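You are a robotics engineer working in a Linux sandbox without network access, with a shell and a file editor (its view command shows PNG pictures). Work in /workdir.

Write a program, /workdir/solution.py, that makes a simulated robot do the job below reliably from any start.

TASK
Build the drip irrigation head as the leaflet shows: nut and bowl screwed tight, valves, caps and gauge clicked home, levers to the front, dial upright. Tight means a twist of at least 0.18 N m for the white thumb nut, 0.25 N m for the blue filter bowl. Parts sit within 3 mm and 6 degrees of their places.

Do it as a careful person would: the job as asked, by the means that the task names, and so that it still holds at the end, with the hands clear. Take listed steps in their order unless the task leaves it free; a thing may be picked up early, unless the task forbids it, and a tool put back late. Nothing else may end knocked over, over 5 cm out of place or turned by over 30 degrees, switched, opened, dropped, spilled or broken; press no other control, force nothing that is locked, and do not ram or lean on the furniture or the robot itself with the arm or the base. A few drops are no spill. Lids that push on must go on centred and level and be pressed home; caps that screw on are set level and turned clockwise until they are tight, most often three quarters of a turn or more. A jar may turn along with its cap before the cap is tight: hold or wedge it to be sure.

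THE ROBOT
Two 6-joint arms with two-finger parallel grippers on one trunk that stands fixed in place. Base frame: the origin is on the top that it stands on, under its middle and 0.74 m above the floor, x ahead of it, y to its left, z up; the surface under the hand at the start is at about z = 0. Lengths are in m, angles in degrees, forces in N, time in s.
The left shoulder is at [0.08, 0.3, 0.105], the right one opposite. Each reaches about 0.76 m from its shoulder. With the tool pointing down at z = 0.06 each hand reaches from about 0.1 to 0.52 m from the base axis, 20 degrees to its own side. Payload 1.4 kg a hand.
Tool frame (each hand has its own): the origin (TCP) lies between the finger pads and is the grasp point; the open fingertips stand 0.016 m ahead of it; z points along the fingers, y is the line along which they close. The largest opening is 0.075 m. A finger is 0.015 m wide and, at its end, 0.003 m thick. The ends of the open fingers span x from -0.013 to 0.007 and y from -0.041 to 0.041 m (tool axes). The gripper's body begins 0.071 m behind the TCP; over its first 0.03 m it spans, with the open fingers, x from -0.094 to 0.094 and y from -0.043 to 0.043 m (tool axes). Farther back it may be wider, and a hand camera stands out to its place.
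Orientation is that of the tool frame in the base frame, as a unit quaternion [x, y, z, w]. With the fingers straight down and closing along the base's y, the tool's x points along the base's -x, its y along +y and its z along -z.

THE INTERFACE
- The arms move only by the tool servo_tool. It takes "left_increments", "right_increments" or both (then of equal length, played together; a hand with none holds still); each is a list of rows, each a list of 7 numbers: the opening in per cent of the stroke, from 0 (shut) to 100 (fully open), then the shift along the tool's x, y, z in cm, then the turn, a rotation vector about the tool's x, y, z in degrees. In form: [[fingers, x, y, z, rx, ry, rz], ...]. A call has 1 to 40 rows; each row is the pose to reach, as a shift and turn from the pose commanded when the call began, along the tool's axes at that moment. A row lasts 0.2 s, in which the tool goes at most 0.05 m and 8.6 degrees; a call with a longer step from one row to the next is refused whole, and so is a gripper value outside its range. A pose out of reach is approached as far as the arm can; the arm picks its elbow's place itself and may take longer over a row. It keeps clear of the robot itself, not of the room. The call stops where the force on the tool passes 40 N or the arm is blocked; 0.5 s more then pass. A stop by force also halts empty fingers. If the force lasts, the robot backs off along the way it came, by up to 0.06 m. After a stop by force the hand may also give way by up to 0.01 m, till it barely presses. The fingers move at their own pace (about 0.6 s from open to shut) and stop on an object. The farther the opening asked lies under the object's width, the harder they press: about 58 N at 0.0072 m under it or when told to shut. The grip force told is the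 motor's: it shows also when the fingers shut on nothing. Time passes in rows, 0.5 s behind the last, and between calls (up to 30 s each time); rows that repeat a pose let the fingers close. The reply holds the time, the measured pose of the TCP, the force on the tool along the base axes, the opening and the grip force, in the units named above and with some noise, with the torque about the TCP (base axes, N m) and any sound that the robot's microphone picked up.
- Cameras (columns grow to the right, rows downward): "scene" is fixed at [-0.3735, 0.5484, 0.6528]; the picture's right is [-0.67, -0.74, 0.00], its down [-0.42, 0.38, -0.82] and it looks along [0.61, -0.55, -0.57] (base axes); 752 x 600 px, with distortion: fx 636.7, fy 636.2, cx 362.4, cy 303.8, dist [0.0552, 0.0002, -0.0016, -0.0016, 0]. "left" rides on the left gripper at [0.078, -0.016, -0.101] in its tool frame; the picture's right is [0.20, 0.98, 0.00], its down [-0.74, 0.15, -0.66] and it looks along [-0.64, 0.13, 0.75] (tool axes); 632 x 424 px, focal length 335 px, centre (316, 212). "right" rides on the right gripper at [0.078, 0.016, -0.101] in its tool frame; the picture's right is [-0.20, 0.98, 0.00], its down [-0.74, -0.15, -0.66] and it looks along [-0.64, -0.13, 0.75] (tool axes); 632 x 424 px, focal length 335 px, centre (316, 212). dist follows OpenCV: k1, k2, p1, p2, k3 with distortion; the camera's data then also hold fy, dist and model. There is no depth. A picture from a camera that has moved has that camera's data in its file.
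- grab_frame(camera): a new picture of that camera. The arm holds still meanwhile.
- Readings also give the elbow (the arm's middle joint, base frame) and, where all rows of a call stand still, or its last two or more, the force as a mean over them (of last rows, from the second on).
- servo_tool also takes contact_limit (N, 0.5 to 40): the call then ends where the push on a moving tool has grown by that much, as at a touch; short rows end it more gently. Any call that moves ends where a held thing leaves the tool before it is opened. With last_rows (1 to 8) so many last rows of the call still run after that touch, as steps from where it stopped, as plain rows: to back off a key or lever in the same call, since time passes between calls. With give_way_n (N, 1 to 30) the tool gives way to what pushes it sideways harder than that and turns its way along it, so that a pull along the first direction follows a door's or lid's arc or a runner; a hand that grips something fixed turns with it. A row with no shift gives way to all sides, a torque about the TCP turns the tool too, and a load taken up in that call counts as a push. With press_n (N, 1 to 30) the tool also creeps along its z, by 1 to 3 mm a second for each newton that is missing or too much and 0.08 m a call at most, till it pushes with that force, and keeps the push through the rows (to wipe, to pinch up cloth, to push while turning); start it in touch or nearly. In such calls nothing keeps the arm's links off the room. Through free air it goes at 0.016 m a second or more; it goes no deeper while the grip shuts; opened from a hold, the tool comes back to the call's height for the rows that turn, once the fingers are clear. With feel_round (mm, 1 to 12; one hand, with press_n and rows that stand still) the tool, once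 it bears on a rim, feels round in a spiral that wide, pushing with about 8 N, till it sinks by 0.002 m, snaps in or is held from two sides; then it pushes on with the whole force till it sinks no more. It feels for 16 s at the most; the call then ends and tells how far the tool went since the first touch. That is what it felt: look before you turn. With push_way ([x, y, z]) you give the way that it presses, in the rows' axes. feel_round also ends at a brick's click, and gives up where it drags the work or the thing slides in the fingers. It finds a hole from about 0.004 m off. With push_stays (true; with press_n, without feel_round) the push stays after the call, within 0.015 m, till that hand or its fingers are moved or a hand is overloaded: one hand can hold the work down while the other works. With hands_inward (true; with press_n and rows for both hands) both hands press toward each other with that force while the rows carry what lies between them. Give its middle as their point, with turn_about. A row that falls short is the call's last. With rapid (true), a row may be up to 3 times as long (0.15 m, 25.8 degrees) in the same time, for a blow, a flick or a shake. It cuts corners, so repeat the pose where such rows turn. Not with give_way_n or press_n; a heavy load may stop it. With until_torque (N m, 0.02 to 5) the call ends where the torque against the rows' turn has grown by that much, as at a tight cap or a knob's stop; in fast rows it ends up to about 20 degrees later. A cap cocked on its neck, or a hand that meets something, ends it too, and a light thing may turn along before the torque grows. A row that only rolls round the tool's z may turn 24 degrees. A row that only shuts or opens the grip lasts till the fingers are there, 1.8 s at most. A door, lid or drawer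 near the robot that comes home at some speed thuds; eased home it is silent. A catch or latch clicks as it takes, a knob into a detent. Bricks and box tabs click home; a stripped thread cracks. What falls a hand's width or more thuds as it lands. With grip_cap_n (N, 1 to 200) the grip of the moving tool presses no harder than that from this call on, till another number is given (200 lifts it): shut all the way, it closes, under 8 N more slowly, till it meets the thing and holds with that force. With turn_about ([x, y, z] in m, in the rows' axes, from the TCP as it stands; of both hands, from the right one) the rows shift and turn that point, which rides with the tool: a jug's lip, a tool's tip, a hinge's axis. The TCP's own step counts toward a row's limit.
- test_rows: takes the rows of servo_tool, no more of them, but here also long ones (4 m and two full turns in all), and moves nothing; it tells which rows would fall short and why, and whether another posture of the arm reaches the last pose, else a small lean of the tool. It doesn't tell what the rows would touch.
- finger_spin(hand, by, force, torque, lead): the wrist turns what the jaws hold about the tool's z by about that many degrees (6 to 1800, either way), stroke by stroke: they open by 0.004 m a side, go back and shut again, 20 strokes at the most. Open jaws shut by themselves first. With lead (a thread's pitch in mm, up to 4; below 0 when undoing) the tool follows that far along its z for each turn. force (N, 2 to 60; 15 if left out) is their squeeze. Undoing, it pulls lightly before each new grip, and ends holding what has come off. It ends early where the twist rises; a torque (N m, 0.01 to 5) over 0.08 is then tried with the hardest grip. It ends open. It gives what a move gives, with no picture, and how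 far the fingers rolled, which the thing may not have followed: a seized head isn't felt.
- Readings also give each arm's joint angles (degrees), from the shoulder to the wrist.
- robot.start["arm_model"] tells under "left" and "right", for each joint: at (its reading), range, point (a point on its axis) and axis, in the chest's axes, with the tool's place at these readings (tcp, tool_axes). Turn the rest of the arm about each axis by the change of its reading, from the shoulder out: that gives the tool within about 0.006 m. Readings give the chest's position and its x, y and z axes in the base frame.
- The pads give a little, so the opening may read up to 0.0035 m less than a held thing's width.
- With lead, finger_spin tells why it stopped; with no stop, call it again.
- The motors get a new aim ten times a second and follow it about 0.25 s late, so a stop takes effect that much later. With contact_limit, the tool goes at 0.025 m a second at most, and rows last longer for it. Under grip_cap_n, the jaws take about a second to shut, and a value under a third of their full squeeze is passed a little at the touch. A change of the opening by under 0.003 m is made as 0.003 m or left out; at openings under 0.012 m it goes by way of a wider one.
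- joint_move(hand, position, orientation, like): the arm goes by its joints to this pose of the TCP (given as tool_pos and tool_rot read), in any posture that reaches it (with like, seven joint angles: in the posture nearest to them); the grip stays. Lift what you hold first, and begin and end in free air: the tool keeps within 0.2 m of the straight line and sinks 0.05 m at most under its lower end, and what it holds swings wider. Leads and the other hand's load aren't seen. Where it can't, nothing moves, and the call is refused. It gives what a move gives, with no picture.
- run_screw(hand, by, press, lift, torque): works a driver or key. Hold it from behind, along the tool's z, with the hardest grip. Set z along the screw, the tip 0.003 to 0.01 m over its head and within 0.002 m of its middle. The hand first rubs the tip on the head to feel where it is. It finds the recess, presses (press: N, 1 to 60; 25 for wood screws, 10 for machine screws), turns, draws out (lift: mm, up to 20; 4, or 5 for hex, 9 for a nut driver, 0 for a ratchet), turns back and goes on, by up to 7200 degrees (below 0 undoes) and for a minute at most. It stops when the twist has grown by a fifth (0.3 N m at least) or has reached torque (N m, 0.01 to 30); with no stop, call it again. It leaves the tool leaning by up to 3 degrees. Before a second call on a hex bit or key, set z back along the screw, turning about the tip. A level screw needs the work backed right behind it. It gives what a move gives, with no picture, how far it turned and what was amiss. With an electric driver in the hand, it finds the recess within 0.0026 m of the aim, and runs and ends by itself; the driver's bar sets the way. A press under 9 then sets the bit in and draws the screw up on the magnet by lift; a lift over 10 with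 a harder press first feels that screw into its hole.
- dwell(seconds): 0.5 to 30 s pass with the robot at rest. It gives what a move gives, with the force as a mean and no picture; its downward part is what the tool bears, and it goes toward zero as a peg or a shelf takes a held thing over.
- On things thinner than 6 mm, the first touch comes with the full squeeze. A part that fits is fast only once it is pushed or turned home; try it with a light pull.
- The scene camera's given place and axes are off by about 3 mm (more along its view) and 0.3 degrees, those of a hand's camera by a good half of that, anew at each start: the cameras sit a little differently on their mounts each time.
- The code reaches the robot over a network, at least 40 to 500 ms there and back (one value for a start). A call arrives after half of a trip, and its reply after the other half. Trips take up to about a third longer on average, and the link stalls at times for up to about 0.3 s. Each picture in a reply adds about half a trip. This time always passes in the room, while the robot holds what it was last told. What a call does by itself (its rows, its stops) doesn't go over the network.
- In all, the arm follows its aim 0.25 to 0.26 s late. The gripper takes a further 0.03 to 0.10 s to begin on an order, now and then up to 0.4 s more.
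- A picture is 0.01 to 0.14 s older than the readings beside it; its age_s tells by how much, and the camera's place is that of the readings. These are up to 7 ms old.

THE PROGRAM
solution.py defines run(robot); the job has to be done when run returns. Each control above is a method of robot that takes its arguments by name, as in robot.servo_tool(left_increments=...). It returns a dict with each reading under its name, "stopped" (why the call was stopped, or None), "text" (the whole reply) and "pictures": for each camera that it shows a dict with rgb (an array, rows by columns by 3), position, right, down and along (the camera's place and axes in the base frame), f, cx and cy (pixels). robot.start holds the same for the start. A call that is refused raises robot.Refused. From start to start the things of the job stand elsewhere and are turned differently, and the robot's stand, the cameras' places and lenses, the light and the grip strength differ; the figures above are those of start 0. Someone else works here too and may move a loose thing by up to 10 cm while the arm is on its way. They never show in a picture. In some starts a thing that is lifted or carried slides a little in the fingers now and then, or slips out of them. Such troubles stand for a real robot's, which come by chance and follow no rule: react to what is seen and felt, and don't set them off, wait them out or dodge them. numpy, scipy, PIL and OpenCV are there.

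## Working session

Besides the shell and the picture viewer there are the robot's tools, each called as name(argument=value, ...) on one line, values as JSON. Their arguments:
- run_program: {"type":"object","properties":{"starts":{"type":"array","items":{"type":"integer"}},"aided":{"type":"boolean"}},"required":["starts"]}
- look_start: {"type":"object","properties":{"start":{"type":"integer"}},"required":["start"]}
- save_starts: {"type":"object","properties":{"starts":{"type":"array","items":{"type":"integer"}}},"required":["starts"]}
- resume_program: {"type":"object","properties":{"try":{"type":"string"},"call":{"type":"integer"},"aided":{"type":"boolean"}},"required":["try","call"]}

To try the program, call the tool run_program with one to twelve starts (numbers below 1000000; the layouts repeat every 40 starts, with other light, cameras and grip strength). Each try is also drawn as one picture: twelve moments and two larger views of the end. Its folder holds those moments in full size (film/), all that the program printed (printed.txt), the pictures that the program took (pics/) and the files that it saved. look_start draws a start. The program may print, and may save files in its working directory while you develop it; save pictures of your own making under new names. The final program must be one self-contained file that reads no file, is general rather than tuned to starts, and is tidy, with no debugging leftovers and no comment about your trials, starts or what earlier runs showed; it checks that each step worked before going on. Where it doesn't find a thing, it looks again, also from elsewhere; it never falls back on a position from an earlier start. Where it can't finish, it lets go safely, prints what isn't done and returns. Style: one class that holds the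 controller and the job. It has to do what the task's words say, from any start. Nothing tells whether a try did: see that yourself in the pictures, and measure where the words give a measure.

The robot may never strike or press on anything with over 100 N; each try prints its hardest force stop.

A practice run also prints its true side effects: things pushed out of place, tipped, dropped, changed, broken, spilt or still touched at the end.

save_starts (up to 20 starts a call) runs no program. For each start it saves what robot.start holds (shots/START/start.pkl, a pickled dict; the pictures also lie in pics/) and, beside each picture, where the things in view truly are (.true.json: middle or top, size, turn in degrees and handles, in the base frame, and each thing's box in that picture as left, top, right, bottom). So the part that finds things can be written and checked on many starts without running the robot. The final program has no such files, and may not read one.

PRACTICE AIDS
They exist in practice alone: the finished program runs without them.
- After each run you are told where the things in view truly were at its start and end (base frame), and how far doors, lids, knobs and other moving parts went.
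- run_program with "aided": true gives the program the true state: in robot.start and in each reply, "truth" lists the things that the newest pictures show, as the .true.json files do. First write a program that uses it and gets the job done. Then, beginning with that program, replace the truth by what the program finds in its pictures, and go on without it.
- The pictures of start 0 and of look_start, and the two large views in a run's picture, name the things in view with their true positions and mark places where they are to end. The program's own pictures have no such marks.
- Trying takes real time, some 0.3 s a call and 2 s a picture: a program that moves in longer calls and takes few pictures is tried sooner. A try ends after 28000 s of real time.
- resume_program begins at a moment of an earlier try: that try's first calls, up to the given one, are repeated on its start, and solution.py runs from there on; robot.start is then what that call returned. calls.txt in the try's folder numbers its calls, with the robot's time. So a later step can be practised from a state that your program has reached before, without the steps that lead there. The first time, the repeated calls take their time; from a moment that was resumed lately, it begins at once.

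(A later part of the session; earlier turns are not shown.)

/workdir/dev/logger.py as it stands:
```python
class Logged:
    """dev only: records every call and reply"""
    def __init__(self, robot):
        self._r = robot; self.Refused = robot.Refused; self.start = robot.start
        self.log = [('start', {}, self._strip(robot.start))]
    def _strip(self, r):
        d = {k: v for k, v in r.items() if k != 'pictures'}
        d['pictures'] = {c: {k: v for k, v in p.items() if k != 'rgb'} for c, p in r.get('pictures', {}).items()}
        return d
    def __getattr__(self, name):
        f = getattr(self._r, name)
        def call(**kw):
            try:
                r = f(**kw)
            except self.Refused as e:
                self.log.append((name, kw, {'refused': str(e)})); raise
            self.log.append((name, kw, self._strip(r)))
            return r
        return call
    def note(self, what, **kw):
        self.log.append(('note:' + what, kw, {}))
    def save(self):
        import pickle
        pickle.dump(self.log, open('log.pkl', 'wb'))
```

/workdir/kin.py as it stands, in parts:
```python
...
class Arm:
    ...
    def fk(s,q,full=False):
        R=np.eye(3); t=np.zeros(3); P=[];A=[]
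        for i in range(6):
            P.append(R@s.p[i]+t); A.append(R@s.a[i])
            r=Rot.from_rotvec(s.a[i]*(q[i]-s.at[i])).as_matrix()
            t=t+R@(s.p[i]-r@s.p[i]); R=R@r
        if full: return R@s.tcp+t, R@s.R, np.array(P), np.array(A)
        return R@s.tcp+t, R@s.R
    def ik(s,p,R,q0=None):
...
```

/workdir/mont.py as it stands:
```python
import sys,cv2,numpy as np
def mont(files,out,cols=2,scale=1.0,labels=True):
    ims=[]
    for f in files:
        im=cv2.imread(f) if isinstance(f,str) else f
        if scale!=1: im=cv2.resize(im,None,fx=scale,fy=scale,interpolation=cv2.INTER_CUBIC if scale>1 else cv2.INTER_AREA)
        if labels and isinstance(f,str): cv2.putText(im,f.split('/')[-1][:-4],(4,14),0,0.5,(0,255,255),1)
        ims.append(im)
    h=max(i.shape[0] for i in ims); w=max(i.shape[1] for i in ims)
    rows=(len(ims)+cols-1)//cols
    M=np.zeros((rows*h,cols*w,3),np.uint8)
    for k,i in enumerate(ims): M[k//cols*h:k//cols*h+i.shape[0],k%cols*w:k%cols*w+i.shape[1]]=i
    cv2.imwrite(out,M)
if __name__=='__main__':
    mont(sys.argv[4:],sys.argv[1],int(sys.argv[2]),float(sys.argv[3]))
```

```bash
cd /workdir; cat > dev/an1.py <<'E'
import sys; sys.path.insert(0,'/workdir')
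from kin import *
np.set_printoptions(precision=2,suppress=True,linewidth=190,floatmode='fixed',sign=' ')
L=pickle.load(open(sys.argv[1],'rb'))
st=L[0][2]
A={h:Arm(st['arm_model'][h],np.array(st['chest position'])) for h in ['left','right']}
for i,(n,kw,r) in enumerate(L):
    if n=='note:cmd' and kw['h']==sys.argv[2]:
        h=kw['h']; r=L[i-1][2]
        q=np.radians(np.array(r[h+'_joint angles'])[[0,1,3,4,5,6]])
        p,R,P,Ax=A[h].fk(q,True)
        J=np.vstack([np.cross(Ax,p-P).T,Ax.T])
        tau=J.T@np.r_[r[h+'_ft_force'],r[h+'_wrist_torque']]
        print(L[i-1][0][:5],r['t'],'cmd',np.degrees(kw['q'])[[0,3]],'q-cmd',np.degrees(q-kw['q']),'tau',tau,'fk',(p-r[h+'_tool_pos'])*1000)
E
python3 dev/an1.py runs/005_start0/log.pkl left
```

```text
joint 1.2 cmd [ 24.02  78.01] q-cmd [-0.12 -0.34 -0.81  0.49 -1.16 -1.80] tau [-0.09 -0.12 -0.33 -0.15  0.05 -0.07] fk [ 0.06 -0.15 -0.14]
dwell 2.9 cmd [ 24.02  78.01] q-cmd [-0.12 -0.34 -0.61  0.49 -0.46 -0.40] tau [-0.02 -0.19 -0.59 -0.29 -0.05 -0.00] fk [ 0.07  0.11 -0.48]
servo 3.8 cmd [ 24.32  77.71] q-cmd [-0.42 -0.19 -0.31  0.59 -0.76 -0.60] tau [-0.15 -0.21 -0.22  0.08  0.14 -0.06] fk [-0.25 -0.01 -0.48]
servo 4.6 cmd [ 24.62  77.41] q-cmd [-0.52 -0.04 -0.11  0.69 -0.66 -0.40] tau [ 0.01 -0.18 -0.14  0.12 -0.04 -0.03] fk [ 0.36  0.05 -0.08]
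servo 5.5 cmd [ 24.92  77.11] q-cmd [-0.62  0.11  0.19  0.59 -0.76 -0.60] tau [-0.22 -0.07  0.19  0.29  0.14 -0.09] fk [ 0.31 -0.03 -0.17]
servo 6.4 cmd [ 25.22  76.81] q-cmd [-0.32  0.16  0.49  0.59 -0.66 -0.70] tau [ 0.03  0.08 -0.00 -0.04 -0.03 -0.03] fk [ 0.17 -0.24 -0.20]
servo 7.3 cmd [ 25.52  76.51] q-cmd [-0.42  0.41  0.79  0.69 -0.66 -0.50] tau [-0.38  0.40  0.65  0.20  0.27 -0.12] fk [ 0.07 -0.29 -0.58]
servo 8.1 cmd [ 26.02  76.01] q-cmd [-0.32  0.56  0.99  0.79 -0.76 -0.50] tau [-0.42  0.28  0.63  0.33  0.25 -0.11] fk [ 0.20 -0.28  0.08]
servo 9.0 cmd [ 26.52  75.51] q-cmd [-0.32  0.81  1.19  0.69 -0.76 -0.50] tau [-0.16  0.52  0.65  0.13  0.11 -0.10] fk [-0.21  0.00 -0.06]
servo 9.9 cmd [ 27.02  75.01] q-cmd [-0.02  0.86  1.09  0.69 -0.56 -0.30] tau [-0.11  0.58  0.65  0.09  0.10 -0.06] fk [ 0.07 -0.29 -0.38]
servo 10.8 cmd [ 27.02  75.01] q-cmd [-0.02  0.86  0.99  0.69 -0.46 -0.20] tau [-0.23  0.58  0.87  0.27  0.12 -0.12] fk [-0.01 -0.36 -0.41]
servo 11.6 cmd [ 27.02  75.01] q-cmd [-0.02  0.86  0.99  0.69 -0.46 -0.20] tau [-0.21  0.54  0.67  0.14  0.08 -0.08] fk [-0.21 -0.16 -0.41]
servo 12.5 cmd [ 26.52  75.51] q-cmd [ 0.38  0.51  0.49  0.19  0.04  0.20] tau [ 0.04  0.01 -0.18 -0.17 -0.05  0.01] fk [-0.13 -0.03  0.09]
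servo 13.4 cmd [ 26.02  76.01] q-cmd [ 0.58  0.36  0.09 -0.31  0.44  0.60] tau [ 0.32  0.15  0.04 -0.13 -0.19  0.10] fk [ 0.16  0.13 -0.48]
servo 14.2 cmd [ 25.52  76.51] q-cmd [ 0.58  0.11 -0.41 -0.61  0.54  0.80] tau [ 0.32 -0.12 -0.36 -0.27 -0.20  0.12] fk [-0.06  0.03 -0.24]
servo 15.1 cmd [ 25.02  77.01] q-cmd [ 0.58 -0.14 -0.51 -0.91  0.74  0.50] tau [ 0.32 -0.33 -0.71 -0.38 -0.24  0.17] fk [ 0.17  0.12 -0.44]
servo 16.0 cmd [ 24.52  77.51] q-cmd [ 0.68 -0.39 -0.61 -0.71  0.74  0.60] tau [ 0.17 -0.29 -0.56 -0.23 -0.12  0.13] fk [ 0.20 -0.02 -0.41]
servo 17.2 cmd [ 24.02  78.01] q-cmd [ 0.68 -0.64 -0.61 -0.81  0.74  0.80] tau [ 0.11 -0.37 -0.59 -0.22 -0.07  0.06] fk [ 0.03 -0.31 -0.08]
servo 18.1 cmd [ 23.52  78.51] q-cmd [ 0.38 -0.69 -0.71 -0.81  0.44  0.40] tau [-0.09 -0.49 -0.68 -0.15  0.06  0.02] fk [-0.17 -0.04 -0.17]
servo 19.0 cmd [ 23.02  79.01] q-cmd [ 0.68 -0.64 -0.91 -0.61  0.74  0.80] tau [ 0.32 -0.42 -0.24  0.17 -0.26  0.08] fk [-0.22 -0.29 -0.25]
servo 19.8 cmd [ 22.52  79.51] q-cmd [ 0.38 -0.79 -0.61 -0.71  0.54  0.60] tau [ 0.08 -0.57 -1.08 -0.38 -0.08  0.08] fk [ 0.11 -0.21 -0.07]
servo 20.7 cmd [ 22.02  80.01] q-cmd [ 0.38 -0.34 -0.91 -0.41  0.44  0.40] tau [ 0.26 -0.27 -0.21  0.08 -0.17  0.06] fk [ 0.13 -0.11 -0.22]
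servo 21.6 cmd [ 21.52  80.51] q-cmd [ 0.38 -0.59 -0.81 -0.61  0.64  0.50] tau [ 0.04 -0.29 -0.59 -0.25 -0.02  0.03] fk [ 0.03  0.13 -0.09]
servo 22.5 cmd [ 21.02  81.01] q-cmd [ 0.38 -0.54 -0.81 -0.71  0.74  0.60] tau [ 0.28 -0.39 -0.42  0.09 -0.27  0.12] fk [ 0.08  0.07  0.03]
servo 23.3 cmd [ 21.02  81.01] q-cmd [ 0.38 -0.54 -0.81 -0.71  0.64  0.60] tau [ 0.15 -0.44 -0.48  0.02 -0.13  0.10] fk [ 0.18 -0.11  0.05]
servo 24.4 cmd [ 24.02  78.01] q-cmd [-0.52  0.96  1.09  0.69 -0.96 -1.00] tau [-0.12  0.42  0.54  0.11  0.12 -0.11] fk [-0.31 -0.18 -0.41]
servo 25.7 cmd [ 24.02  78.01] q-cmd [-0.52  0.96  0.89  0.49 -0.56 -0.60] tau [-0.30  0.65  0.87  0.12  0.20 -0.08] fk [ 0.50 -0.14 -0.28]
servo 26.8 cmd [ 24.02  78.01] q-cmd [-0.52  0.96  0.89  0.49 -0.56 -0.60] tau [-0.22  0.50  0.53  0.03  0.14 -0.05] fk [ 0.50 -0.14 -0.38]
servo 28.0 cmd [ 24.84  75.11] q-cmd [-0.44  0.68  1.03  0.79 -0.84 -0.95] tau [-0.24  0.37  0.62  0.25  0.18 -0.12] fk [ 0.35 -0.42 -0.04]
servo 29.3 cmd [ 24.66  80.62] q-cmd [-0.26 -0.35 -0.78 -0.82 -0.55  1.17] tau [-0.04 -0.28 -0.33 -0.07 -0.03  0.07] fk [-0.02  0.04 -0.28]
servo 30.6 cmd [ 26.17  76.06] q-cmd [-0.37  1.03 -1.03  1.04 -0.74 -0.89] tau [-0.18 -0.31 -1.40 -0.90  0.11 -0.03] fk [-0.06 -0.32 -0.39]
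servo 31.8 cmd [ 22.82  75.75] q-cmd [ 0.18 -0.43  1.08  0.45  0.32 -0.76] tau [ 0.33  0.29  1.21  0.90 -0.15 -0.09] fk [ 0.35 -0.01 -0.24]
servo 33.1 cmd [ 24.71  80.89] q-cmd [-0.41 -0.37 -0.80 -0.69  0.23 -0.40] tau [-0.17 -0.29 -0.57 -0.20  0.18 -0.03] fk [ 0.20 -0.30 -0.30]
servo 34.4 cmd [ 25.15  79.34] q-cmd [-0.35 -0.29  0.85  0.66  0.69  0.78] tau [-0.43  0.52  1.26  0.65  0.31 -0.04] fk [ 0.34 -0.22 -0.39]
servo 35.9 cmd [ 23.94  77.15] q-cmd [ 0.46 -0.59 -0.84  0.65  0.31  0.24] tau [ 0.18 -0.48 -0.62 -0.06 -0.10  0.06] fk [ 0.01 -0.34 -0.24]
servo 37.1 cmd [ 24.59  80.35] q-cmd [-0.19  1.11  0.63 -0.65  0.48 -0.78] tau [-0.10  0.45  0.59 -0.01  0.14 -0.06] fk [-0.07 -0.27 -0.11]
servo 38.4 cmd [ 21.53  76.44] q-cmd [ 0.27 -0.57 -0.76  1.06 -0.82  0.80] tau [ 0.06 -0.44 -0.47  0.09 -0.12  0.01] fk [-0.07 -0.26 -0.29]
servo 39.7 cmd [ 23.04  79.78] q-cmd [-0.34  0.86  0.39 -0.48  0.66  0.28] tau [-0.11  0.27 -0.01 -0.39  0.09  0.03] fk [-0.10 -0.29 -0.14]
servo 41.0 cmd [ 23.45  78.49] q-cmd [-0.25  0.67  1.33  0.51  0.15 -0.96] tau [-0.18  0.51  0.78  0.23  0.20 -0.09] fk [-0.06 -0.23 -0.38]
servo 42.2 cmd [ 22.22  75.64] q-cmd [ 0.48 -0.70  0.33  0.66 -0.63 -0.82] tau [ 0.24 -0.03  0.37  0.43 -0.17 -0.02] fk [ 0.29  0.19 -0.29]
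servo 43.5 cmd [ 23.66  77.56] q-cmd [-0.46 -0.75 -0.21 -1.06 -0.48 -0.24] tau [-0.21 -0.53 -0.65 -0.09  0.12 -0.06] fk [ 0.32 -0.34 -0.12]
servo 44.8 cmd [ 26.72  77.99] q-cmd [-0.62  0.82 -0.64 -0.69 -0.03  0.47] tau [-0.25 -0.26 -1.49 -1.13  0.14  0.09] fk [ 0.23 -0.21  0.19]
servo 46.1 cmd [ 23.51  80.60] q-cmd [ 0.59 -0.27 -0.35 -0.70  0.85  0.65] tau [ 0.29 -0.20 -0.23 -0.05 -0.22  0.09] fk [ 0.06 -0.13 -0.03]
dwell 49.7 cmd [ 24.02  78.01] q-cmd [-0.02 -1.34 -1.51  1.99 -1.66  3.40] tau [-0.00 -0.06 -0.32 -0.25 -0.01  0.07] fk [ 0.40  0.27  0.11]
```

```bash
cd /workdir; cat > dev/base0.py <<'E'
D=np.diag([-1,1,-1.])
def tool(yaw,pitch,roll=0,side=0):
    return Rot.from_euler('z',yaw,degrees=True).as_matrix()@Rot.from_euler('y',-pitch,degrees=True).as_matrix()@Rot.from_euler('x',side,degrees=True).as_matrix()@D@Rot.from_euler('z',roll,degrees=True).as_matrix()
class Ctl:
    def __init__(s,robot):
        s.r=robot; s.A={h:Arm(robot.start['arm_model'][h],np.array(robot.start['chest position'])) for h in ['left','right']}
        s.q={}; s.gap={'left':100,'right':100}
        for h in s.A:
            p=np.array([0.36,0.3 if h=='left' else -0.3,0.19]); s.sync(h,p,tool(0,20))
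    def sync(s,h,p,R):
        s.r.joint_move(hand=h,position=list(map(float,p)),orientation=Rot.from_matrix(R).as_quat().tolist())
        s.q[h],_=s.A[h].ik(np.array(p),R,s.q.get(h))
    def rows(s,h,qs,gap=None,**kw):
        A=s.A[h]
        if gap is not None: s.gap[h]=gap
        for k in range(0,len(qs),40):
            p0,R0=A.fk(s.q[h]); rows=[]
            for q in qs[k:k+40]:
                p,R=A.fk(q)
                rows.append([s.gap[h]]+list(map(float,np.r_[R0.T@(p-p0)*100,np.degrees(Rot.from_matrix(R0.T@R).as_rotvec())])))
            r=s.r.servo_tool(**{h+'_increments':rows},**kw); s.q[h]=q
            s.r.note('cmd',h=h,q=q)
            if r['stopped']: print('STOP',r['stopped'])
        return r
    def go(s,h,p,R,gap=None,step=0.03,hold=1):
        A=s.A[h]; p0,R0=A.fk(s.q[h]); p=np.array(p,float)
        w=Rot.from_matrix(R@R0.T).as_rotvec()
        n=int(max(np.linalg.norm(p-p0)/step,np.degrees(np.linalg.norm(w))/6))+1
        q=s.q[h]; qs=[]
        for k in range(1,n+1):
            q,ok=A.ik(p0+(p-p0)*k/n,Rot.from_rotvec(w*k/n).as_matrix()@R0,q)
            if not ok or (q<A.rng[:,0]).any() or (q>A.rng[:,1]).any(): print('unreach',h,p.round(3),np.degrees(q).round()); return None
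            qs.append(q)
        return s.rows(h,qs+[q]*hold,gap)
    def pic(s,c):
        return s.r.grab_frame(camera=c)
def run(robot):
    robot=Logged(robot)
    try: go(robot)
    finally: robot.save()
E
cat > dev/mk0.sh <<'E'
cd /workdir; (cat dev/logger.py; sed '/^if __name__/,$d' kin.py; cat dev/base0.py $1) > solution.py
E
cat > dev/e2.py <<'E'
def go(robot):
    c=Ctl(robot)
    ry=[t for t in robot.start['truth'] if 'ring' in t['name']][0]['centre'][1]-0.32
    rng=np.random.default_rng(1)
    cam=np.array([0.078,0,-0.101]); al=np.array([-0.64,0,0.75])
    for h,ys in (('left',(0.0,0.25)),('right',(-0.16,0.05))):
        n=0;tries=0
        while n<22 and tries<3000:
            tries+=1
            tgt=np.array([0.27,ry+rng.uniform(*ys),0.04])
            R=tool(rng.uniform(-45,45),rng.uniform(-15,35),rng.uniform(-30,30),rng.uniform(-15,15))
            d=rng.uniform(0.19,0.30)
            a=R@np.array([-0.5,0,0.86])
            p=tgt-a*d-R@cam
            q,ok=c.A[h].ik(p,R,c.q[h])
            if not ok or (q<c.A[h].rng[:,0]+.05).any() or (q>c.A[h].rng[:,1]-.05).any(): continue
            if p[2]<(0.18 if h=='left' else 0.125): continue
            if h=='right' and p[1]>ry+0.03: continue
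            if p[0]<0.17: continue
            if c.go(h,p,R,hold=2) is None: continue
            c.pic(h); n+=1
        if h=='left': c.go(h,[0.3,0.4,0.2],tool(0,20))
    c.go('right',[0.25,-0.3,0.2],tool(0,20))
    c.pic('scene')
E
sh dev/mk0.sh dev/e2.py
```

```text
(no output)
```

run_program(starts=[0,22], aided=true)

```text
start 0: the program ran to its end; ended at 125 s after 87 calls; force stops 0; side effects: none; picture: runs/006_start0/film.png
truly, at the start (base frame, m): red sealing ring middle [0.25, 0.32, 0.015], turned -90.0 degrees; orange filter pack middle [0.14, 0.098, 0.007], turned -112.0 degrees; orange filter pack middle [0.636, 0.175, 0.007], turned -106.0 degrees; orange filter pack middle [0.492, 0.23, 0.007], turned -60.0 degrees; white thumb nut middle [0.207, 0.432, 0.008], turned -69.0 degrees; blue filter bowl middle [0.459, 0.331, 0.029], turned -3.0 degrees; small white cap middle [0.422, 0.072, 0.009], turned 136.0 degrees; pressure gauge middle [0.4, -0.015, 0.03], turned -90.0 degrees; red valve middle [0.392, -0.225, 0.042], turned -90.0 degrees; black outlet head middle [0.16, -0.259, 0.016], turned -105.0 degrees; blue valve middle [0.392, -0.095, 0.042], turned -90.0 degrees; black outlet head middle [0.162, -0.18, 0.016], turned -120.0 degrees; yellow valve middle [0.392, -0.29, 0.042], turned -90.0 degrees; black outlet head middle [0.212, -0.243, 0.016], turned -97.0 degrees; green valve middle [0.392, -0.16, 0.042], turned -90.0 degrees; black outlet head middle [0.272, -0.29, 0.016], turned -127.0 degrees
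truly, at the end (base frame, m): red sealing ring middle [0.25, 0.32, 0.015], turned -90.0 degrees; orange filter pack middle [0.14, 0.098, 0.007], turned -112.0 degrees; orange filter pack middle [0.636, 0.175, 0.007], turned -106.0 degrees; orange filter pack middle [0.492, 0.23, 0.007], turned -60.0 degrees; orange filter pack middle [0.158, 0.229, 0.007], turned -103.0 degrees; white thumb nut middle [0.207, 0.432, 0.008], turned -69.0 degrees; blue filter bowl middle [0.459, 0.331, 0.029], turned -3.0 degrees; small white cap middle [0.422, 0.072, 0.009], turned 136.0 degrees; pressure gauge middle [0.4, -0.015, 0.03], turned -90.0 degrees; red valve middle [0.392, -0.225, 0.042], turned -90.0 degrees; black outlet head middle [0.16, -0.259, 0.016], turned -105.0 degrees; blue valve middle [0.392, -0.095, 0.042], turned -90.0 degrees; black outlet head middle [0.162, -0.18, 0.016], turned -120.0 degrees; yellow valve middle [0.392, -0.29, 0.042], turned -90.0 degrees; black outlet head middle [0.212, -0.243, 0.016], turned -97.0 degrees; green valve middle [0.392, -0.16, 0.042], turned -90.0 degrees

start 22: the program ran to its end; ended at 135 s after 87 calls; force stops 0; side effects: none; picture: runs/006_start22/film.png
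truly, at the start (base frame, m): red sealing ring middle [0.25, 0.32, 0.015], turned -90.0 degrees; orange filter pack middle [0.592, 0.232, 0.007], turned 19.0 degrees; orange filter pack middle [0.476, 0.399, 0.007], turned 99.0 degrees; orange filter pack middle [0.24, 0.417, 0.007], turned -116.0 degrees; white thumb nut middle [0.309, 0.445, 0.008], turned 37.0 degrees; blue filter bowl middle [0.399, 0.249, 0.029], turned 69.0 degrees; pressure gauge middle [0.4, -0.015, 0.03], turned -90.0 degrees; red valve middle [0.392, -0.225, 0.042], turned -90.0 degrees; black outlet head middle [0.152, -0.28, 0.013], turned -153.0 degrees; blue valve middle [0.392, -0.095, 0.042], turned -90.0 degrees; black outlet head middle [0.227, -0.349, 0.013], turned -143.0 degrees; yellow valve middle [0.392, -0.29, 0.042], turned -90.0 degrees; black outlet head middle [0.269, -0.247, 0.016], turned -116.0 degrees; green valve middle [0.392, -0.16, 0.042], turned -90.0 degrees; black outlet head middle [0.288, -0.298, 0.016], turned -94.0 degrees; drip manifold middle [0.27, 0.03, 0.07], turned -90.0 degrees
truly, at the end (base frame, m): red sealing ring middle [0.25, 0.32, 0.015], turned -90.0 degrees; orange filter pack middle [0.488, -0.004, 0.007], turned 48.0 degrees; orange filter pack middle [0.476, 0.399, 0.007], turned 99.0 degrees; orange filter pack middle [0.24, 0.417, 0.007], turned -116.0 degrees; white thumb nut middle [0.309, 0.445, 0.008], turned 37.0 degrees; blue filter bowl middle [0.399, 0.249, 0.029], turned 69.0 degrees; small white cap middle [0.419, 0.084, 0.009], turned -72.0 degrees; pressure gauge middle [0.4, -0.015, 0.03], turned -90.0 degrees; red valve middle [0.392, -0.225, 0.042], turned -90.0 degrees; black outlet head middle [0.152, -0.28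, 0.013], turned -153.0 degrees; blue valve middle [0.392, -0.095, 0.042], turned -90.0 degrees; black outlet head middle [0.227, -0.349, 0.013], turned -143.0 degrees; yellow valve middle [0.392, -0.29, 0.042], turned -90.0 degrees; black outlet head middle [0.269, -0.247, 0.016], turned -116.0 degrees; green valve middle [0.392, -0.16, 0.042], turned -90.0 degrees; black outlet head middle [0.288, -0.298, 0.016], turned -94.0 degrees
```

```bash
cd /workdir; cat runs/006_start0/printed.txt | head; python3 mont.py v/a.png 4 0.75 $(ls runs/006_start0/pics/*left.png | sed -n '2,21p'); python3 mont.py v/b.png 4 0.75 $(ls runs/006_start0/pics/*right.png | sed -n '2,17p')
```

```text
(no output)
```

View /workdir/v/a.png

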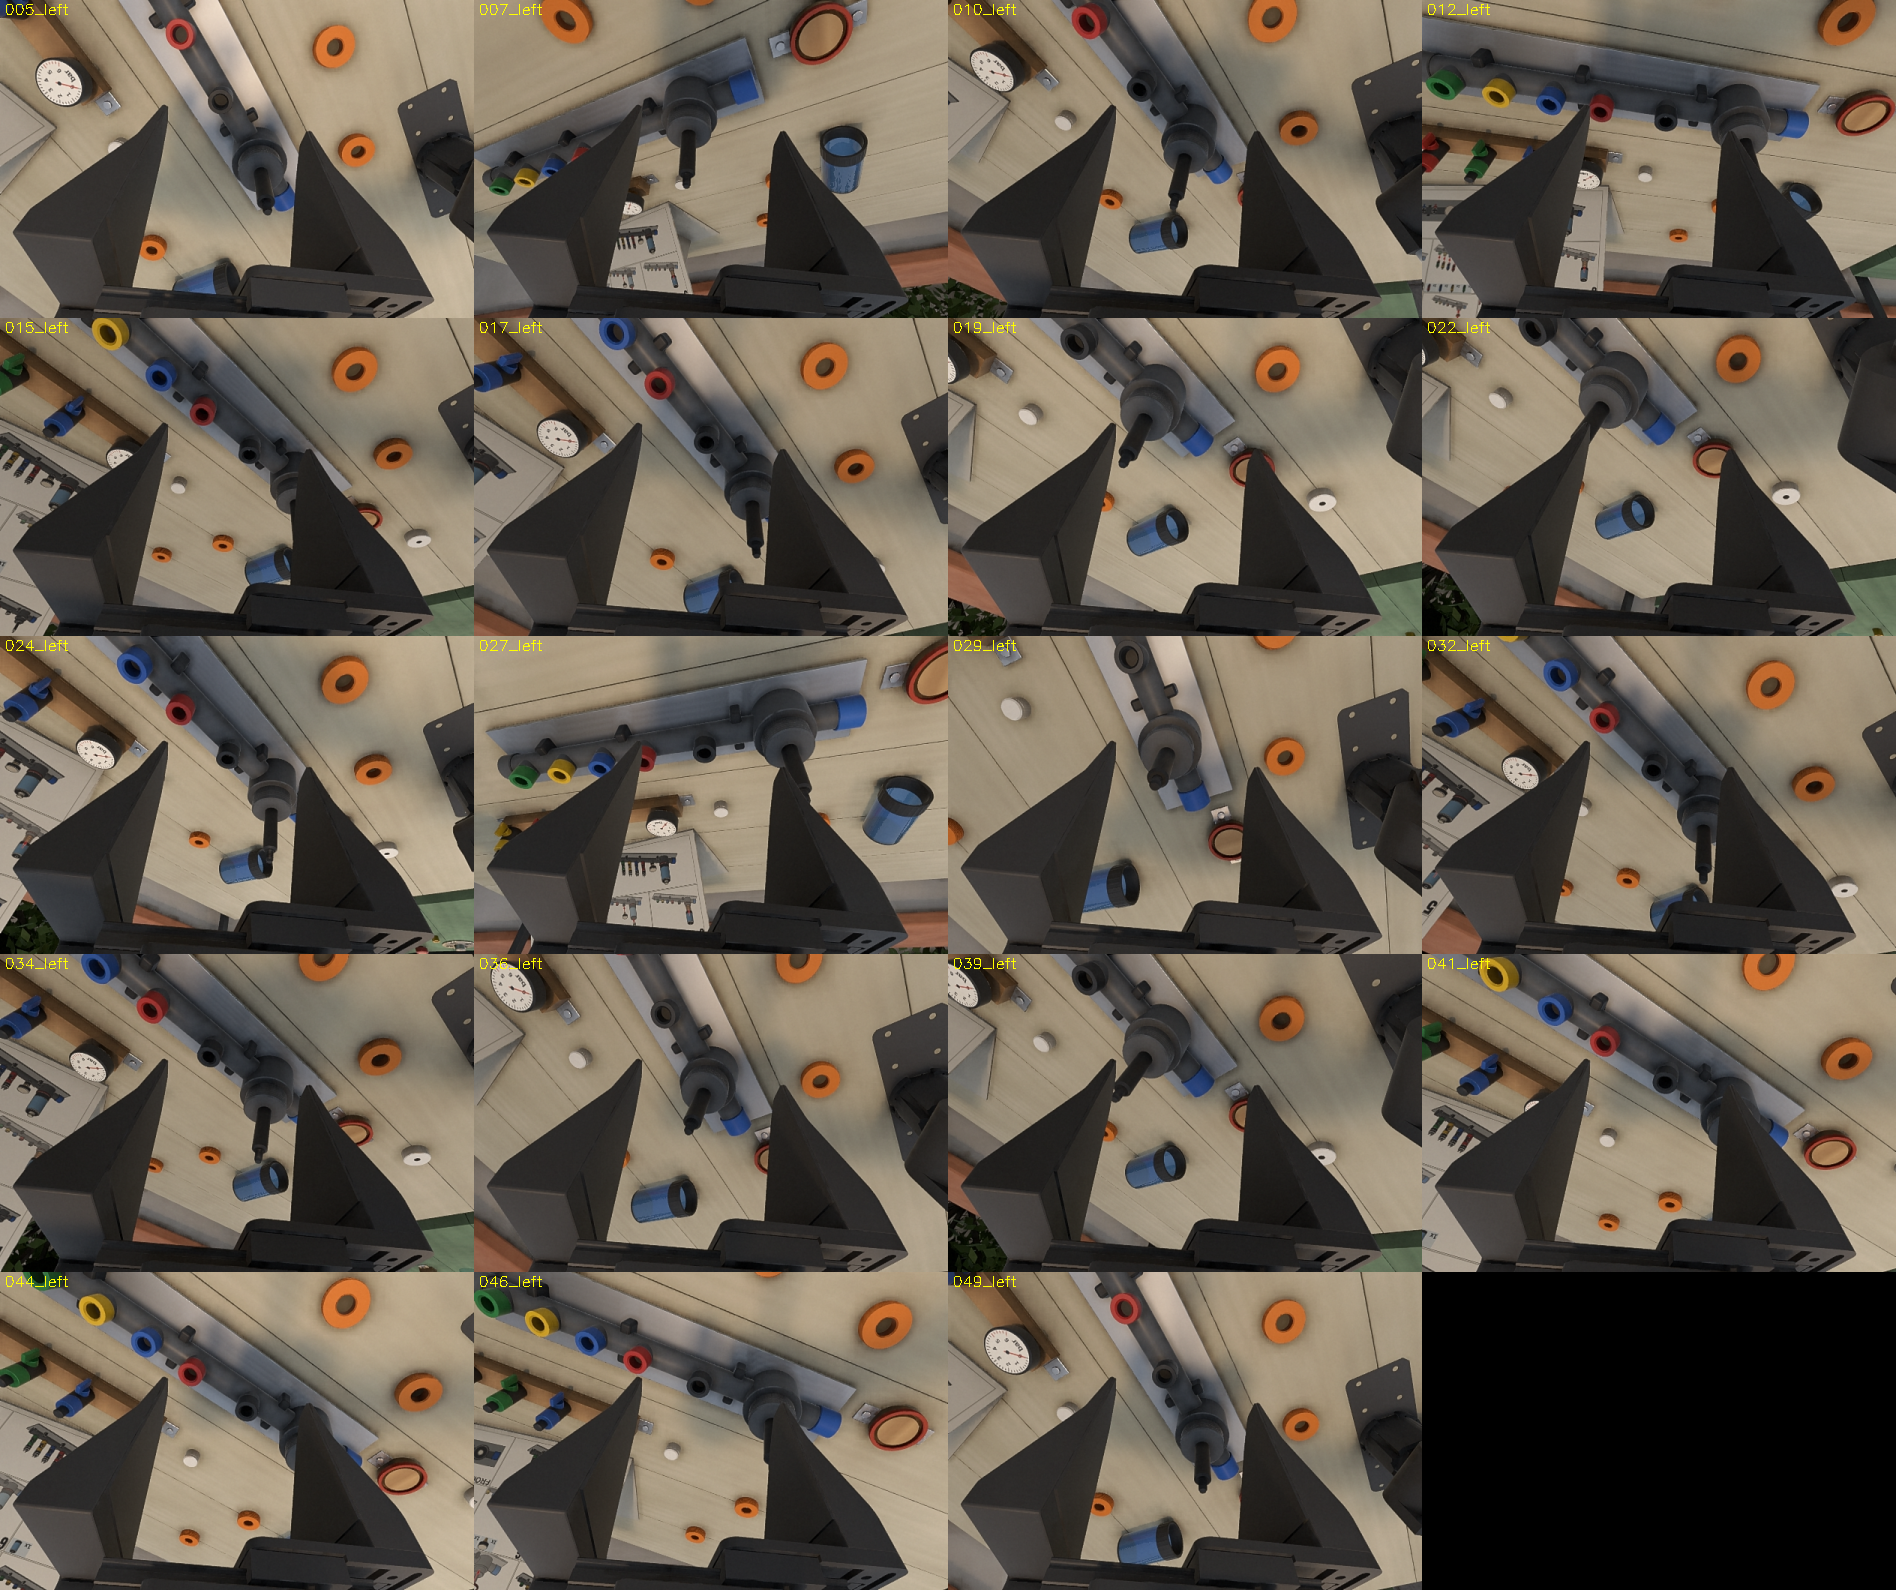

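```bash
cd /workdir; cat > dev/util.py <<'E'
import sys; sys.path.insert(0,'/workdir'); sys.path.insert(0,'/workdir/dev')
import numpy as np, cv2, json, pickle, glob
from scipy.spatial.transform import Rotation as Rot
from mont import mont
np.set_printoptions(precision=4,suppress=True,linewidth=190)
def loadpic(png):
    d=json.load(open(png[:-4]+'.json')); d['rgb']=cv2.imread(png)[:,:,::-1].copy(); return d
def truth(s):
    th={}
    for c in ['scene','left','right']:
        for t in json.load(open(f'/workdir/shots/{s}/pics/000_{c}.true.json'))['things']:
            th[(t['name'],tuple(t['centre']))]=t
    return list(th.values())
def origin(s):
    c=[t for t in truth(s%40) if 'ring' in t['name']][0]['centre']
    return np.array([c[0]+0.02,c[1]-0.29,0])
def proj(d,P):
    R=np.array([d['right'],d['down'],d['along']]); X=(np.asarray(P)-d['position'])@R.T
    K=np.array([[d['f'],0,d['cx']],[0,d.get('fy',d['f']),d['cy']],[0,0,1]])
    return cv2.projectPoints(X.reshape(-1,3),np.zeros(3),np.zeros(3),K,np.array(d.get('dist',[0]*5),float))[0].reshape(X.shape[:-1]+(2,))
E
cat > dev/t.py <<'E'
from util import *
for s in range(40):
    d=loadpic(f'shots/{s}/pics/000_scene.png'); print(s,d.get('model'),d.get('dist'),d['rgb'].shape[:2],end='; ') if s<12 else 0
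print(set((json.load(open(f))['f'],json.load(open(f))['cx'],str(json.load(open(f)).get('dist'))) for f in glob.glob('shots/[0-9]/pics/000_left.json')))
out=[]
for s,mode in ((21,'top'),(16,'top'),(16,'side'),(12,'side')):
    d=loadpic(f'shots/{s}/pics/000_scene.png'); o=origin(s)
    if mode=='top':
        u,v=np.meshgrid(np.arange(0.35,-0.37,-0.0005),np.arange(0.17,-0.06,-0.0005)); P=np.stack([v,u,0*u+0.002],-1)
    else:
        u,v=np.meshgrid(np.arange(0.35,-0.37,-0.0005),np.arange(0.17,-0.06,-0.0005)); P=np.stack([0*u,u,v],-1)
    uv=proj(d,P+o).astype(np.float32)
    im=cv2.remap(d['rgb'][:,:,::-1],uv[...,0],uv[...,1],cv2.INTER_CUBIC)
    for y in np.arange(-0.35,0.35,0.05):
        c=int((0.35-y)/0.0005); cv2.line(im,(c,0),(c,20),(0,0,255)); cv2.putText(im,f'{y:.2f}',(c,30),0,0.4,(0,0,255))
    for x in np.arange(-0.05,0.17,0.05):
        c=int((0.17-x)/0.0005); cv2.line(im,(0,c),(20,c),(0,0,255)); cv2.putText(im,f'{x:.2f}',(22,c),0,0.4,(0,0,255))
    out.append(im)
cv2.imwrite('v/a.png',np.vstack([out[0],out[2],out[3]]))
E
cd dev; cd ..; PYTHONPATH=dev python3 dev/t.py
```

```text
Traceback (most recent call last):
  File "/workdir/dev/t.py", line 1, in <module>
    from util import *
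  File "/workdir/dev/util.py", line 2, in <module>
    import numpy as np, cv2, json, pickle, glob
ModuleNotFoundError: No module named 'cv2'
```

View /workdir/v/a.png

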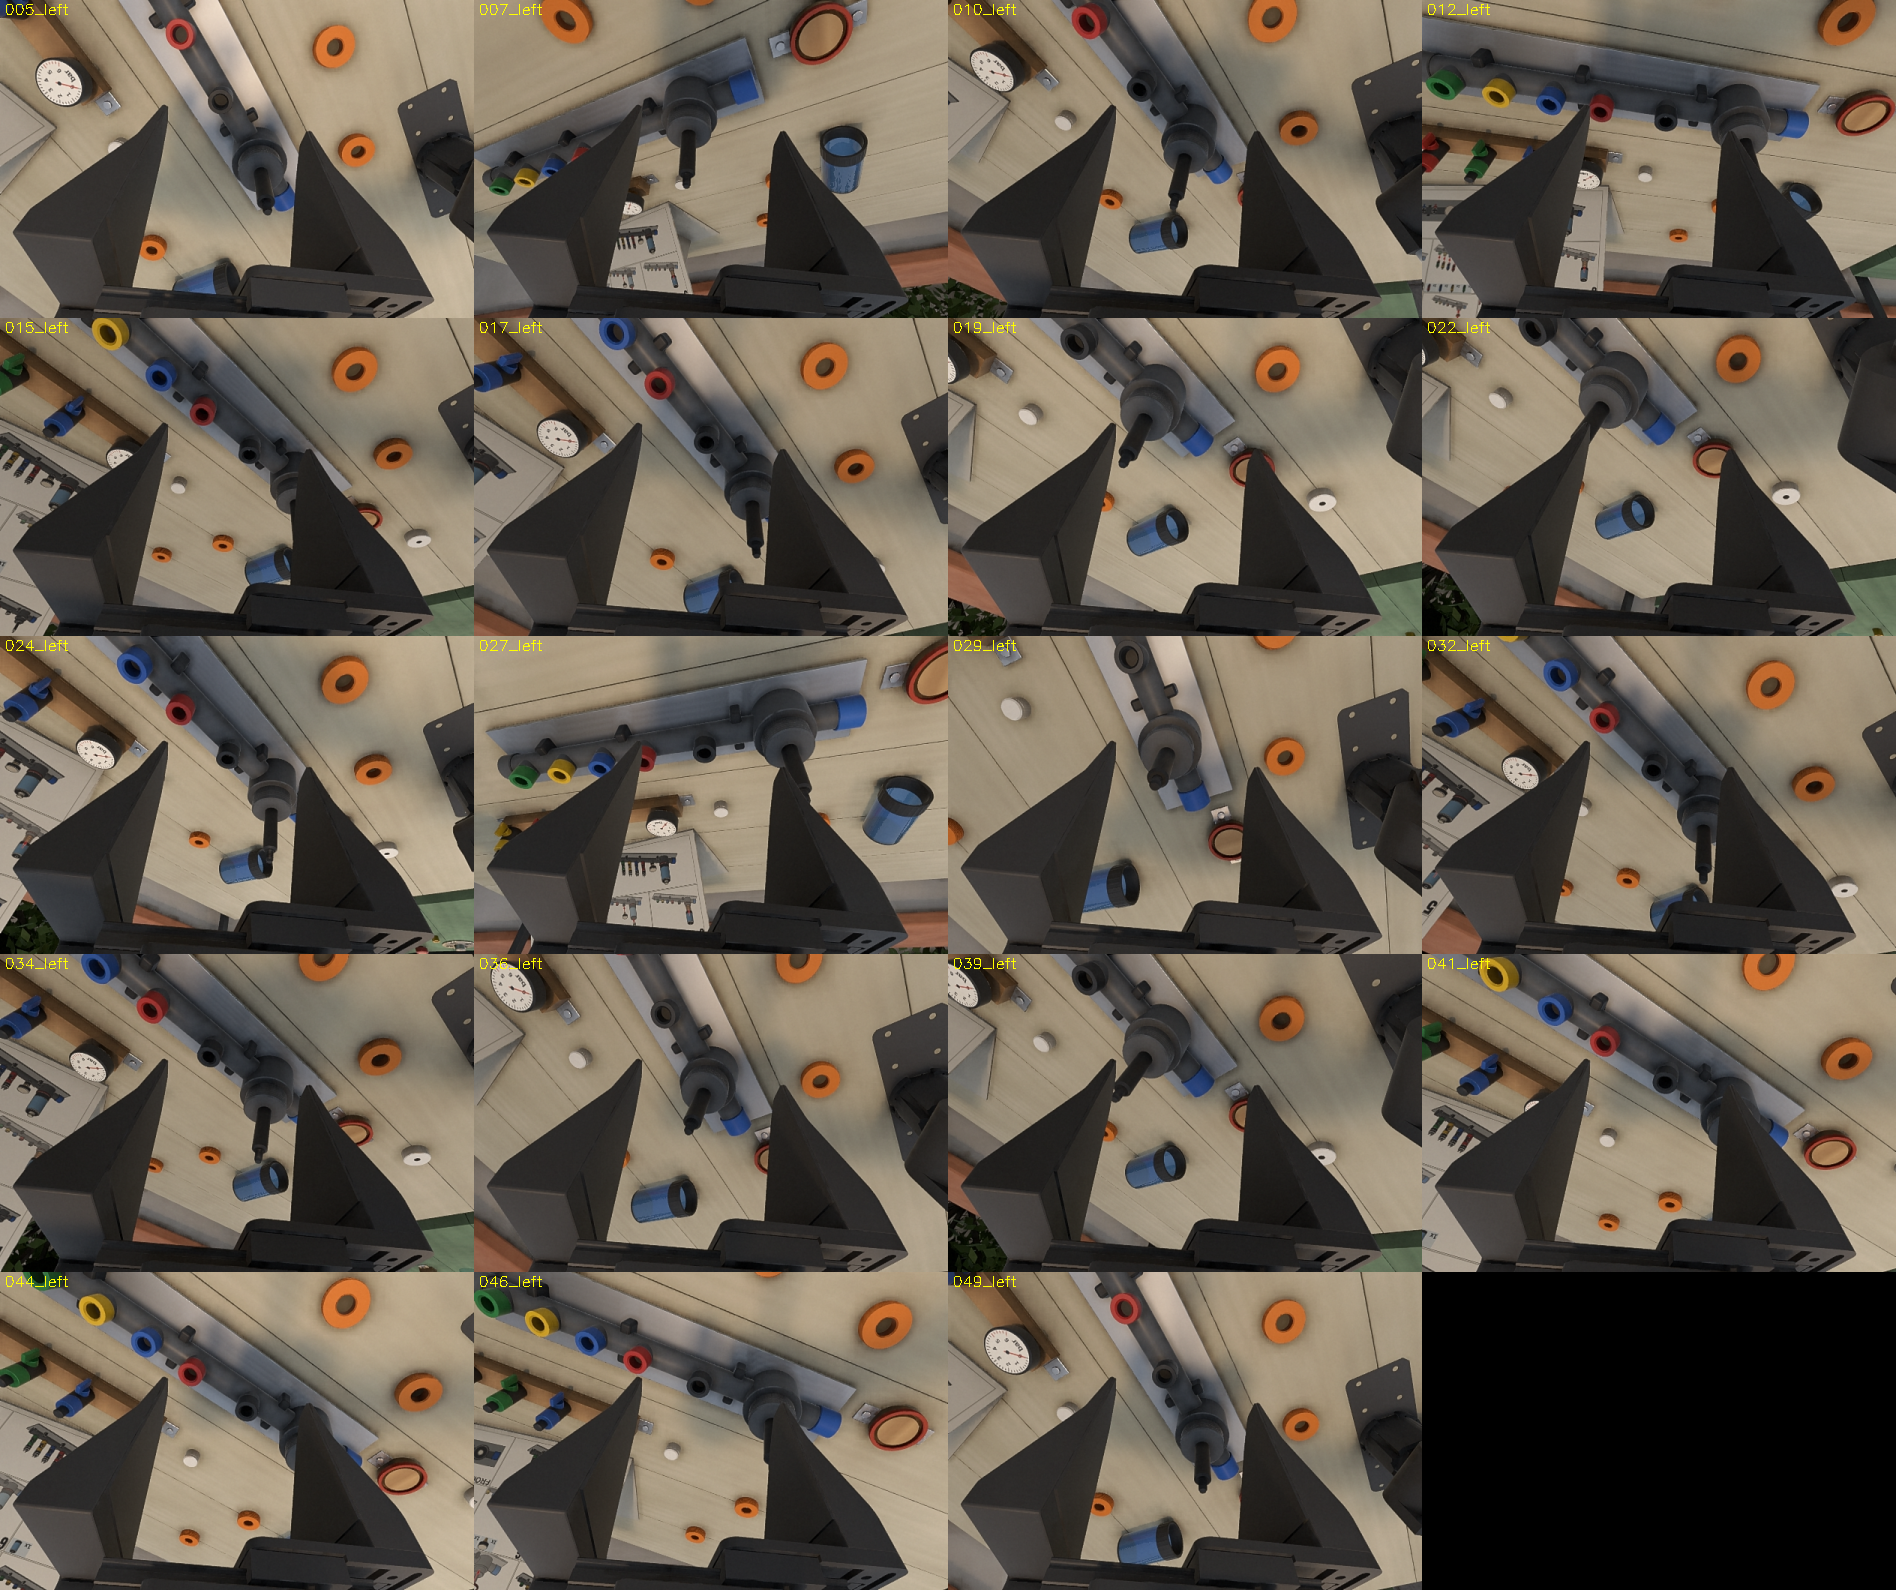

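```bash
cd /workdir; rm v/a.png; python3 dev/t.py
```

```text
0 radial [0.0552, 0.0002, -0.0016, -0.0016, 0] (600, 752); 1 radial [0.0552, 0.0002, -0.0016, -0.0016, 0] (600, 752); 2 radial [0.0552, 0.0002, -0.0016, -0.0016, 0] (600, 752); 3 radial [0.0552, 0.0002, -0.0016, -0.0016, 0] (600, 752); 4 radial [0.0552, 0.0002, -0.0016, -0.0016, 0] (600, 752); 5 radial [0.0552, 0.0002, -0.0016, -0.0016, 0] (600, 752); 6 radial [0.0552, 0.0002, -0.0016, -0.0016, 0] (600, 752); 7 radial [0.0552, 0.0002, -0.0016, -0.0016, 0] (600, 752); 8 radial [0.0552, 0.0002, -0.0016, -0.0016, 0] (600, 752); 9 radial [0.0552, 0.0002, -0.0016, -0.0016, 0] (600, 752); 10 radial [0.0552, 0.0002, -0.0016, -0.0016, 0] (600, 752); 11 radial [0.0552, 0.0002, -0.0016, -0.0016, 0] (600, 752); {(335.1, 316.0, 'None')}
```

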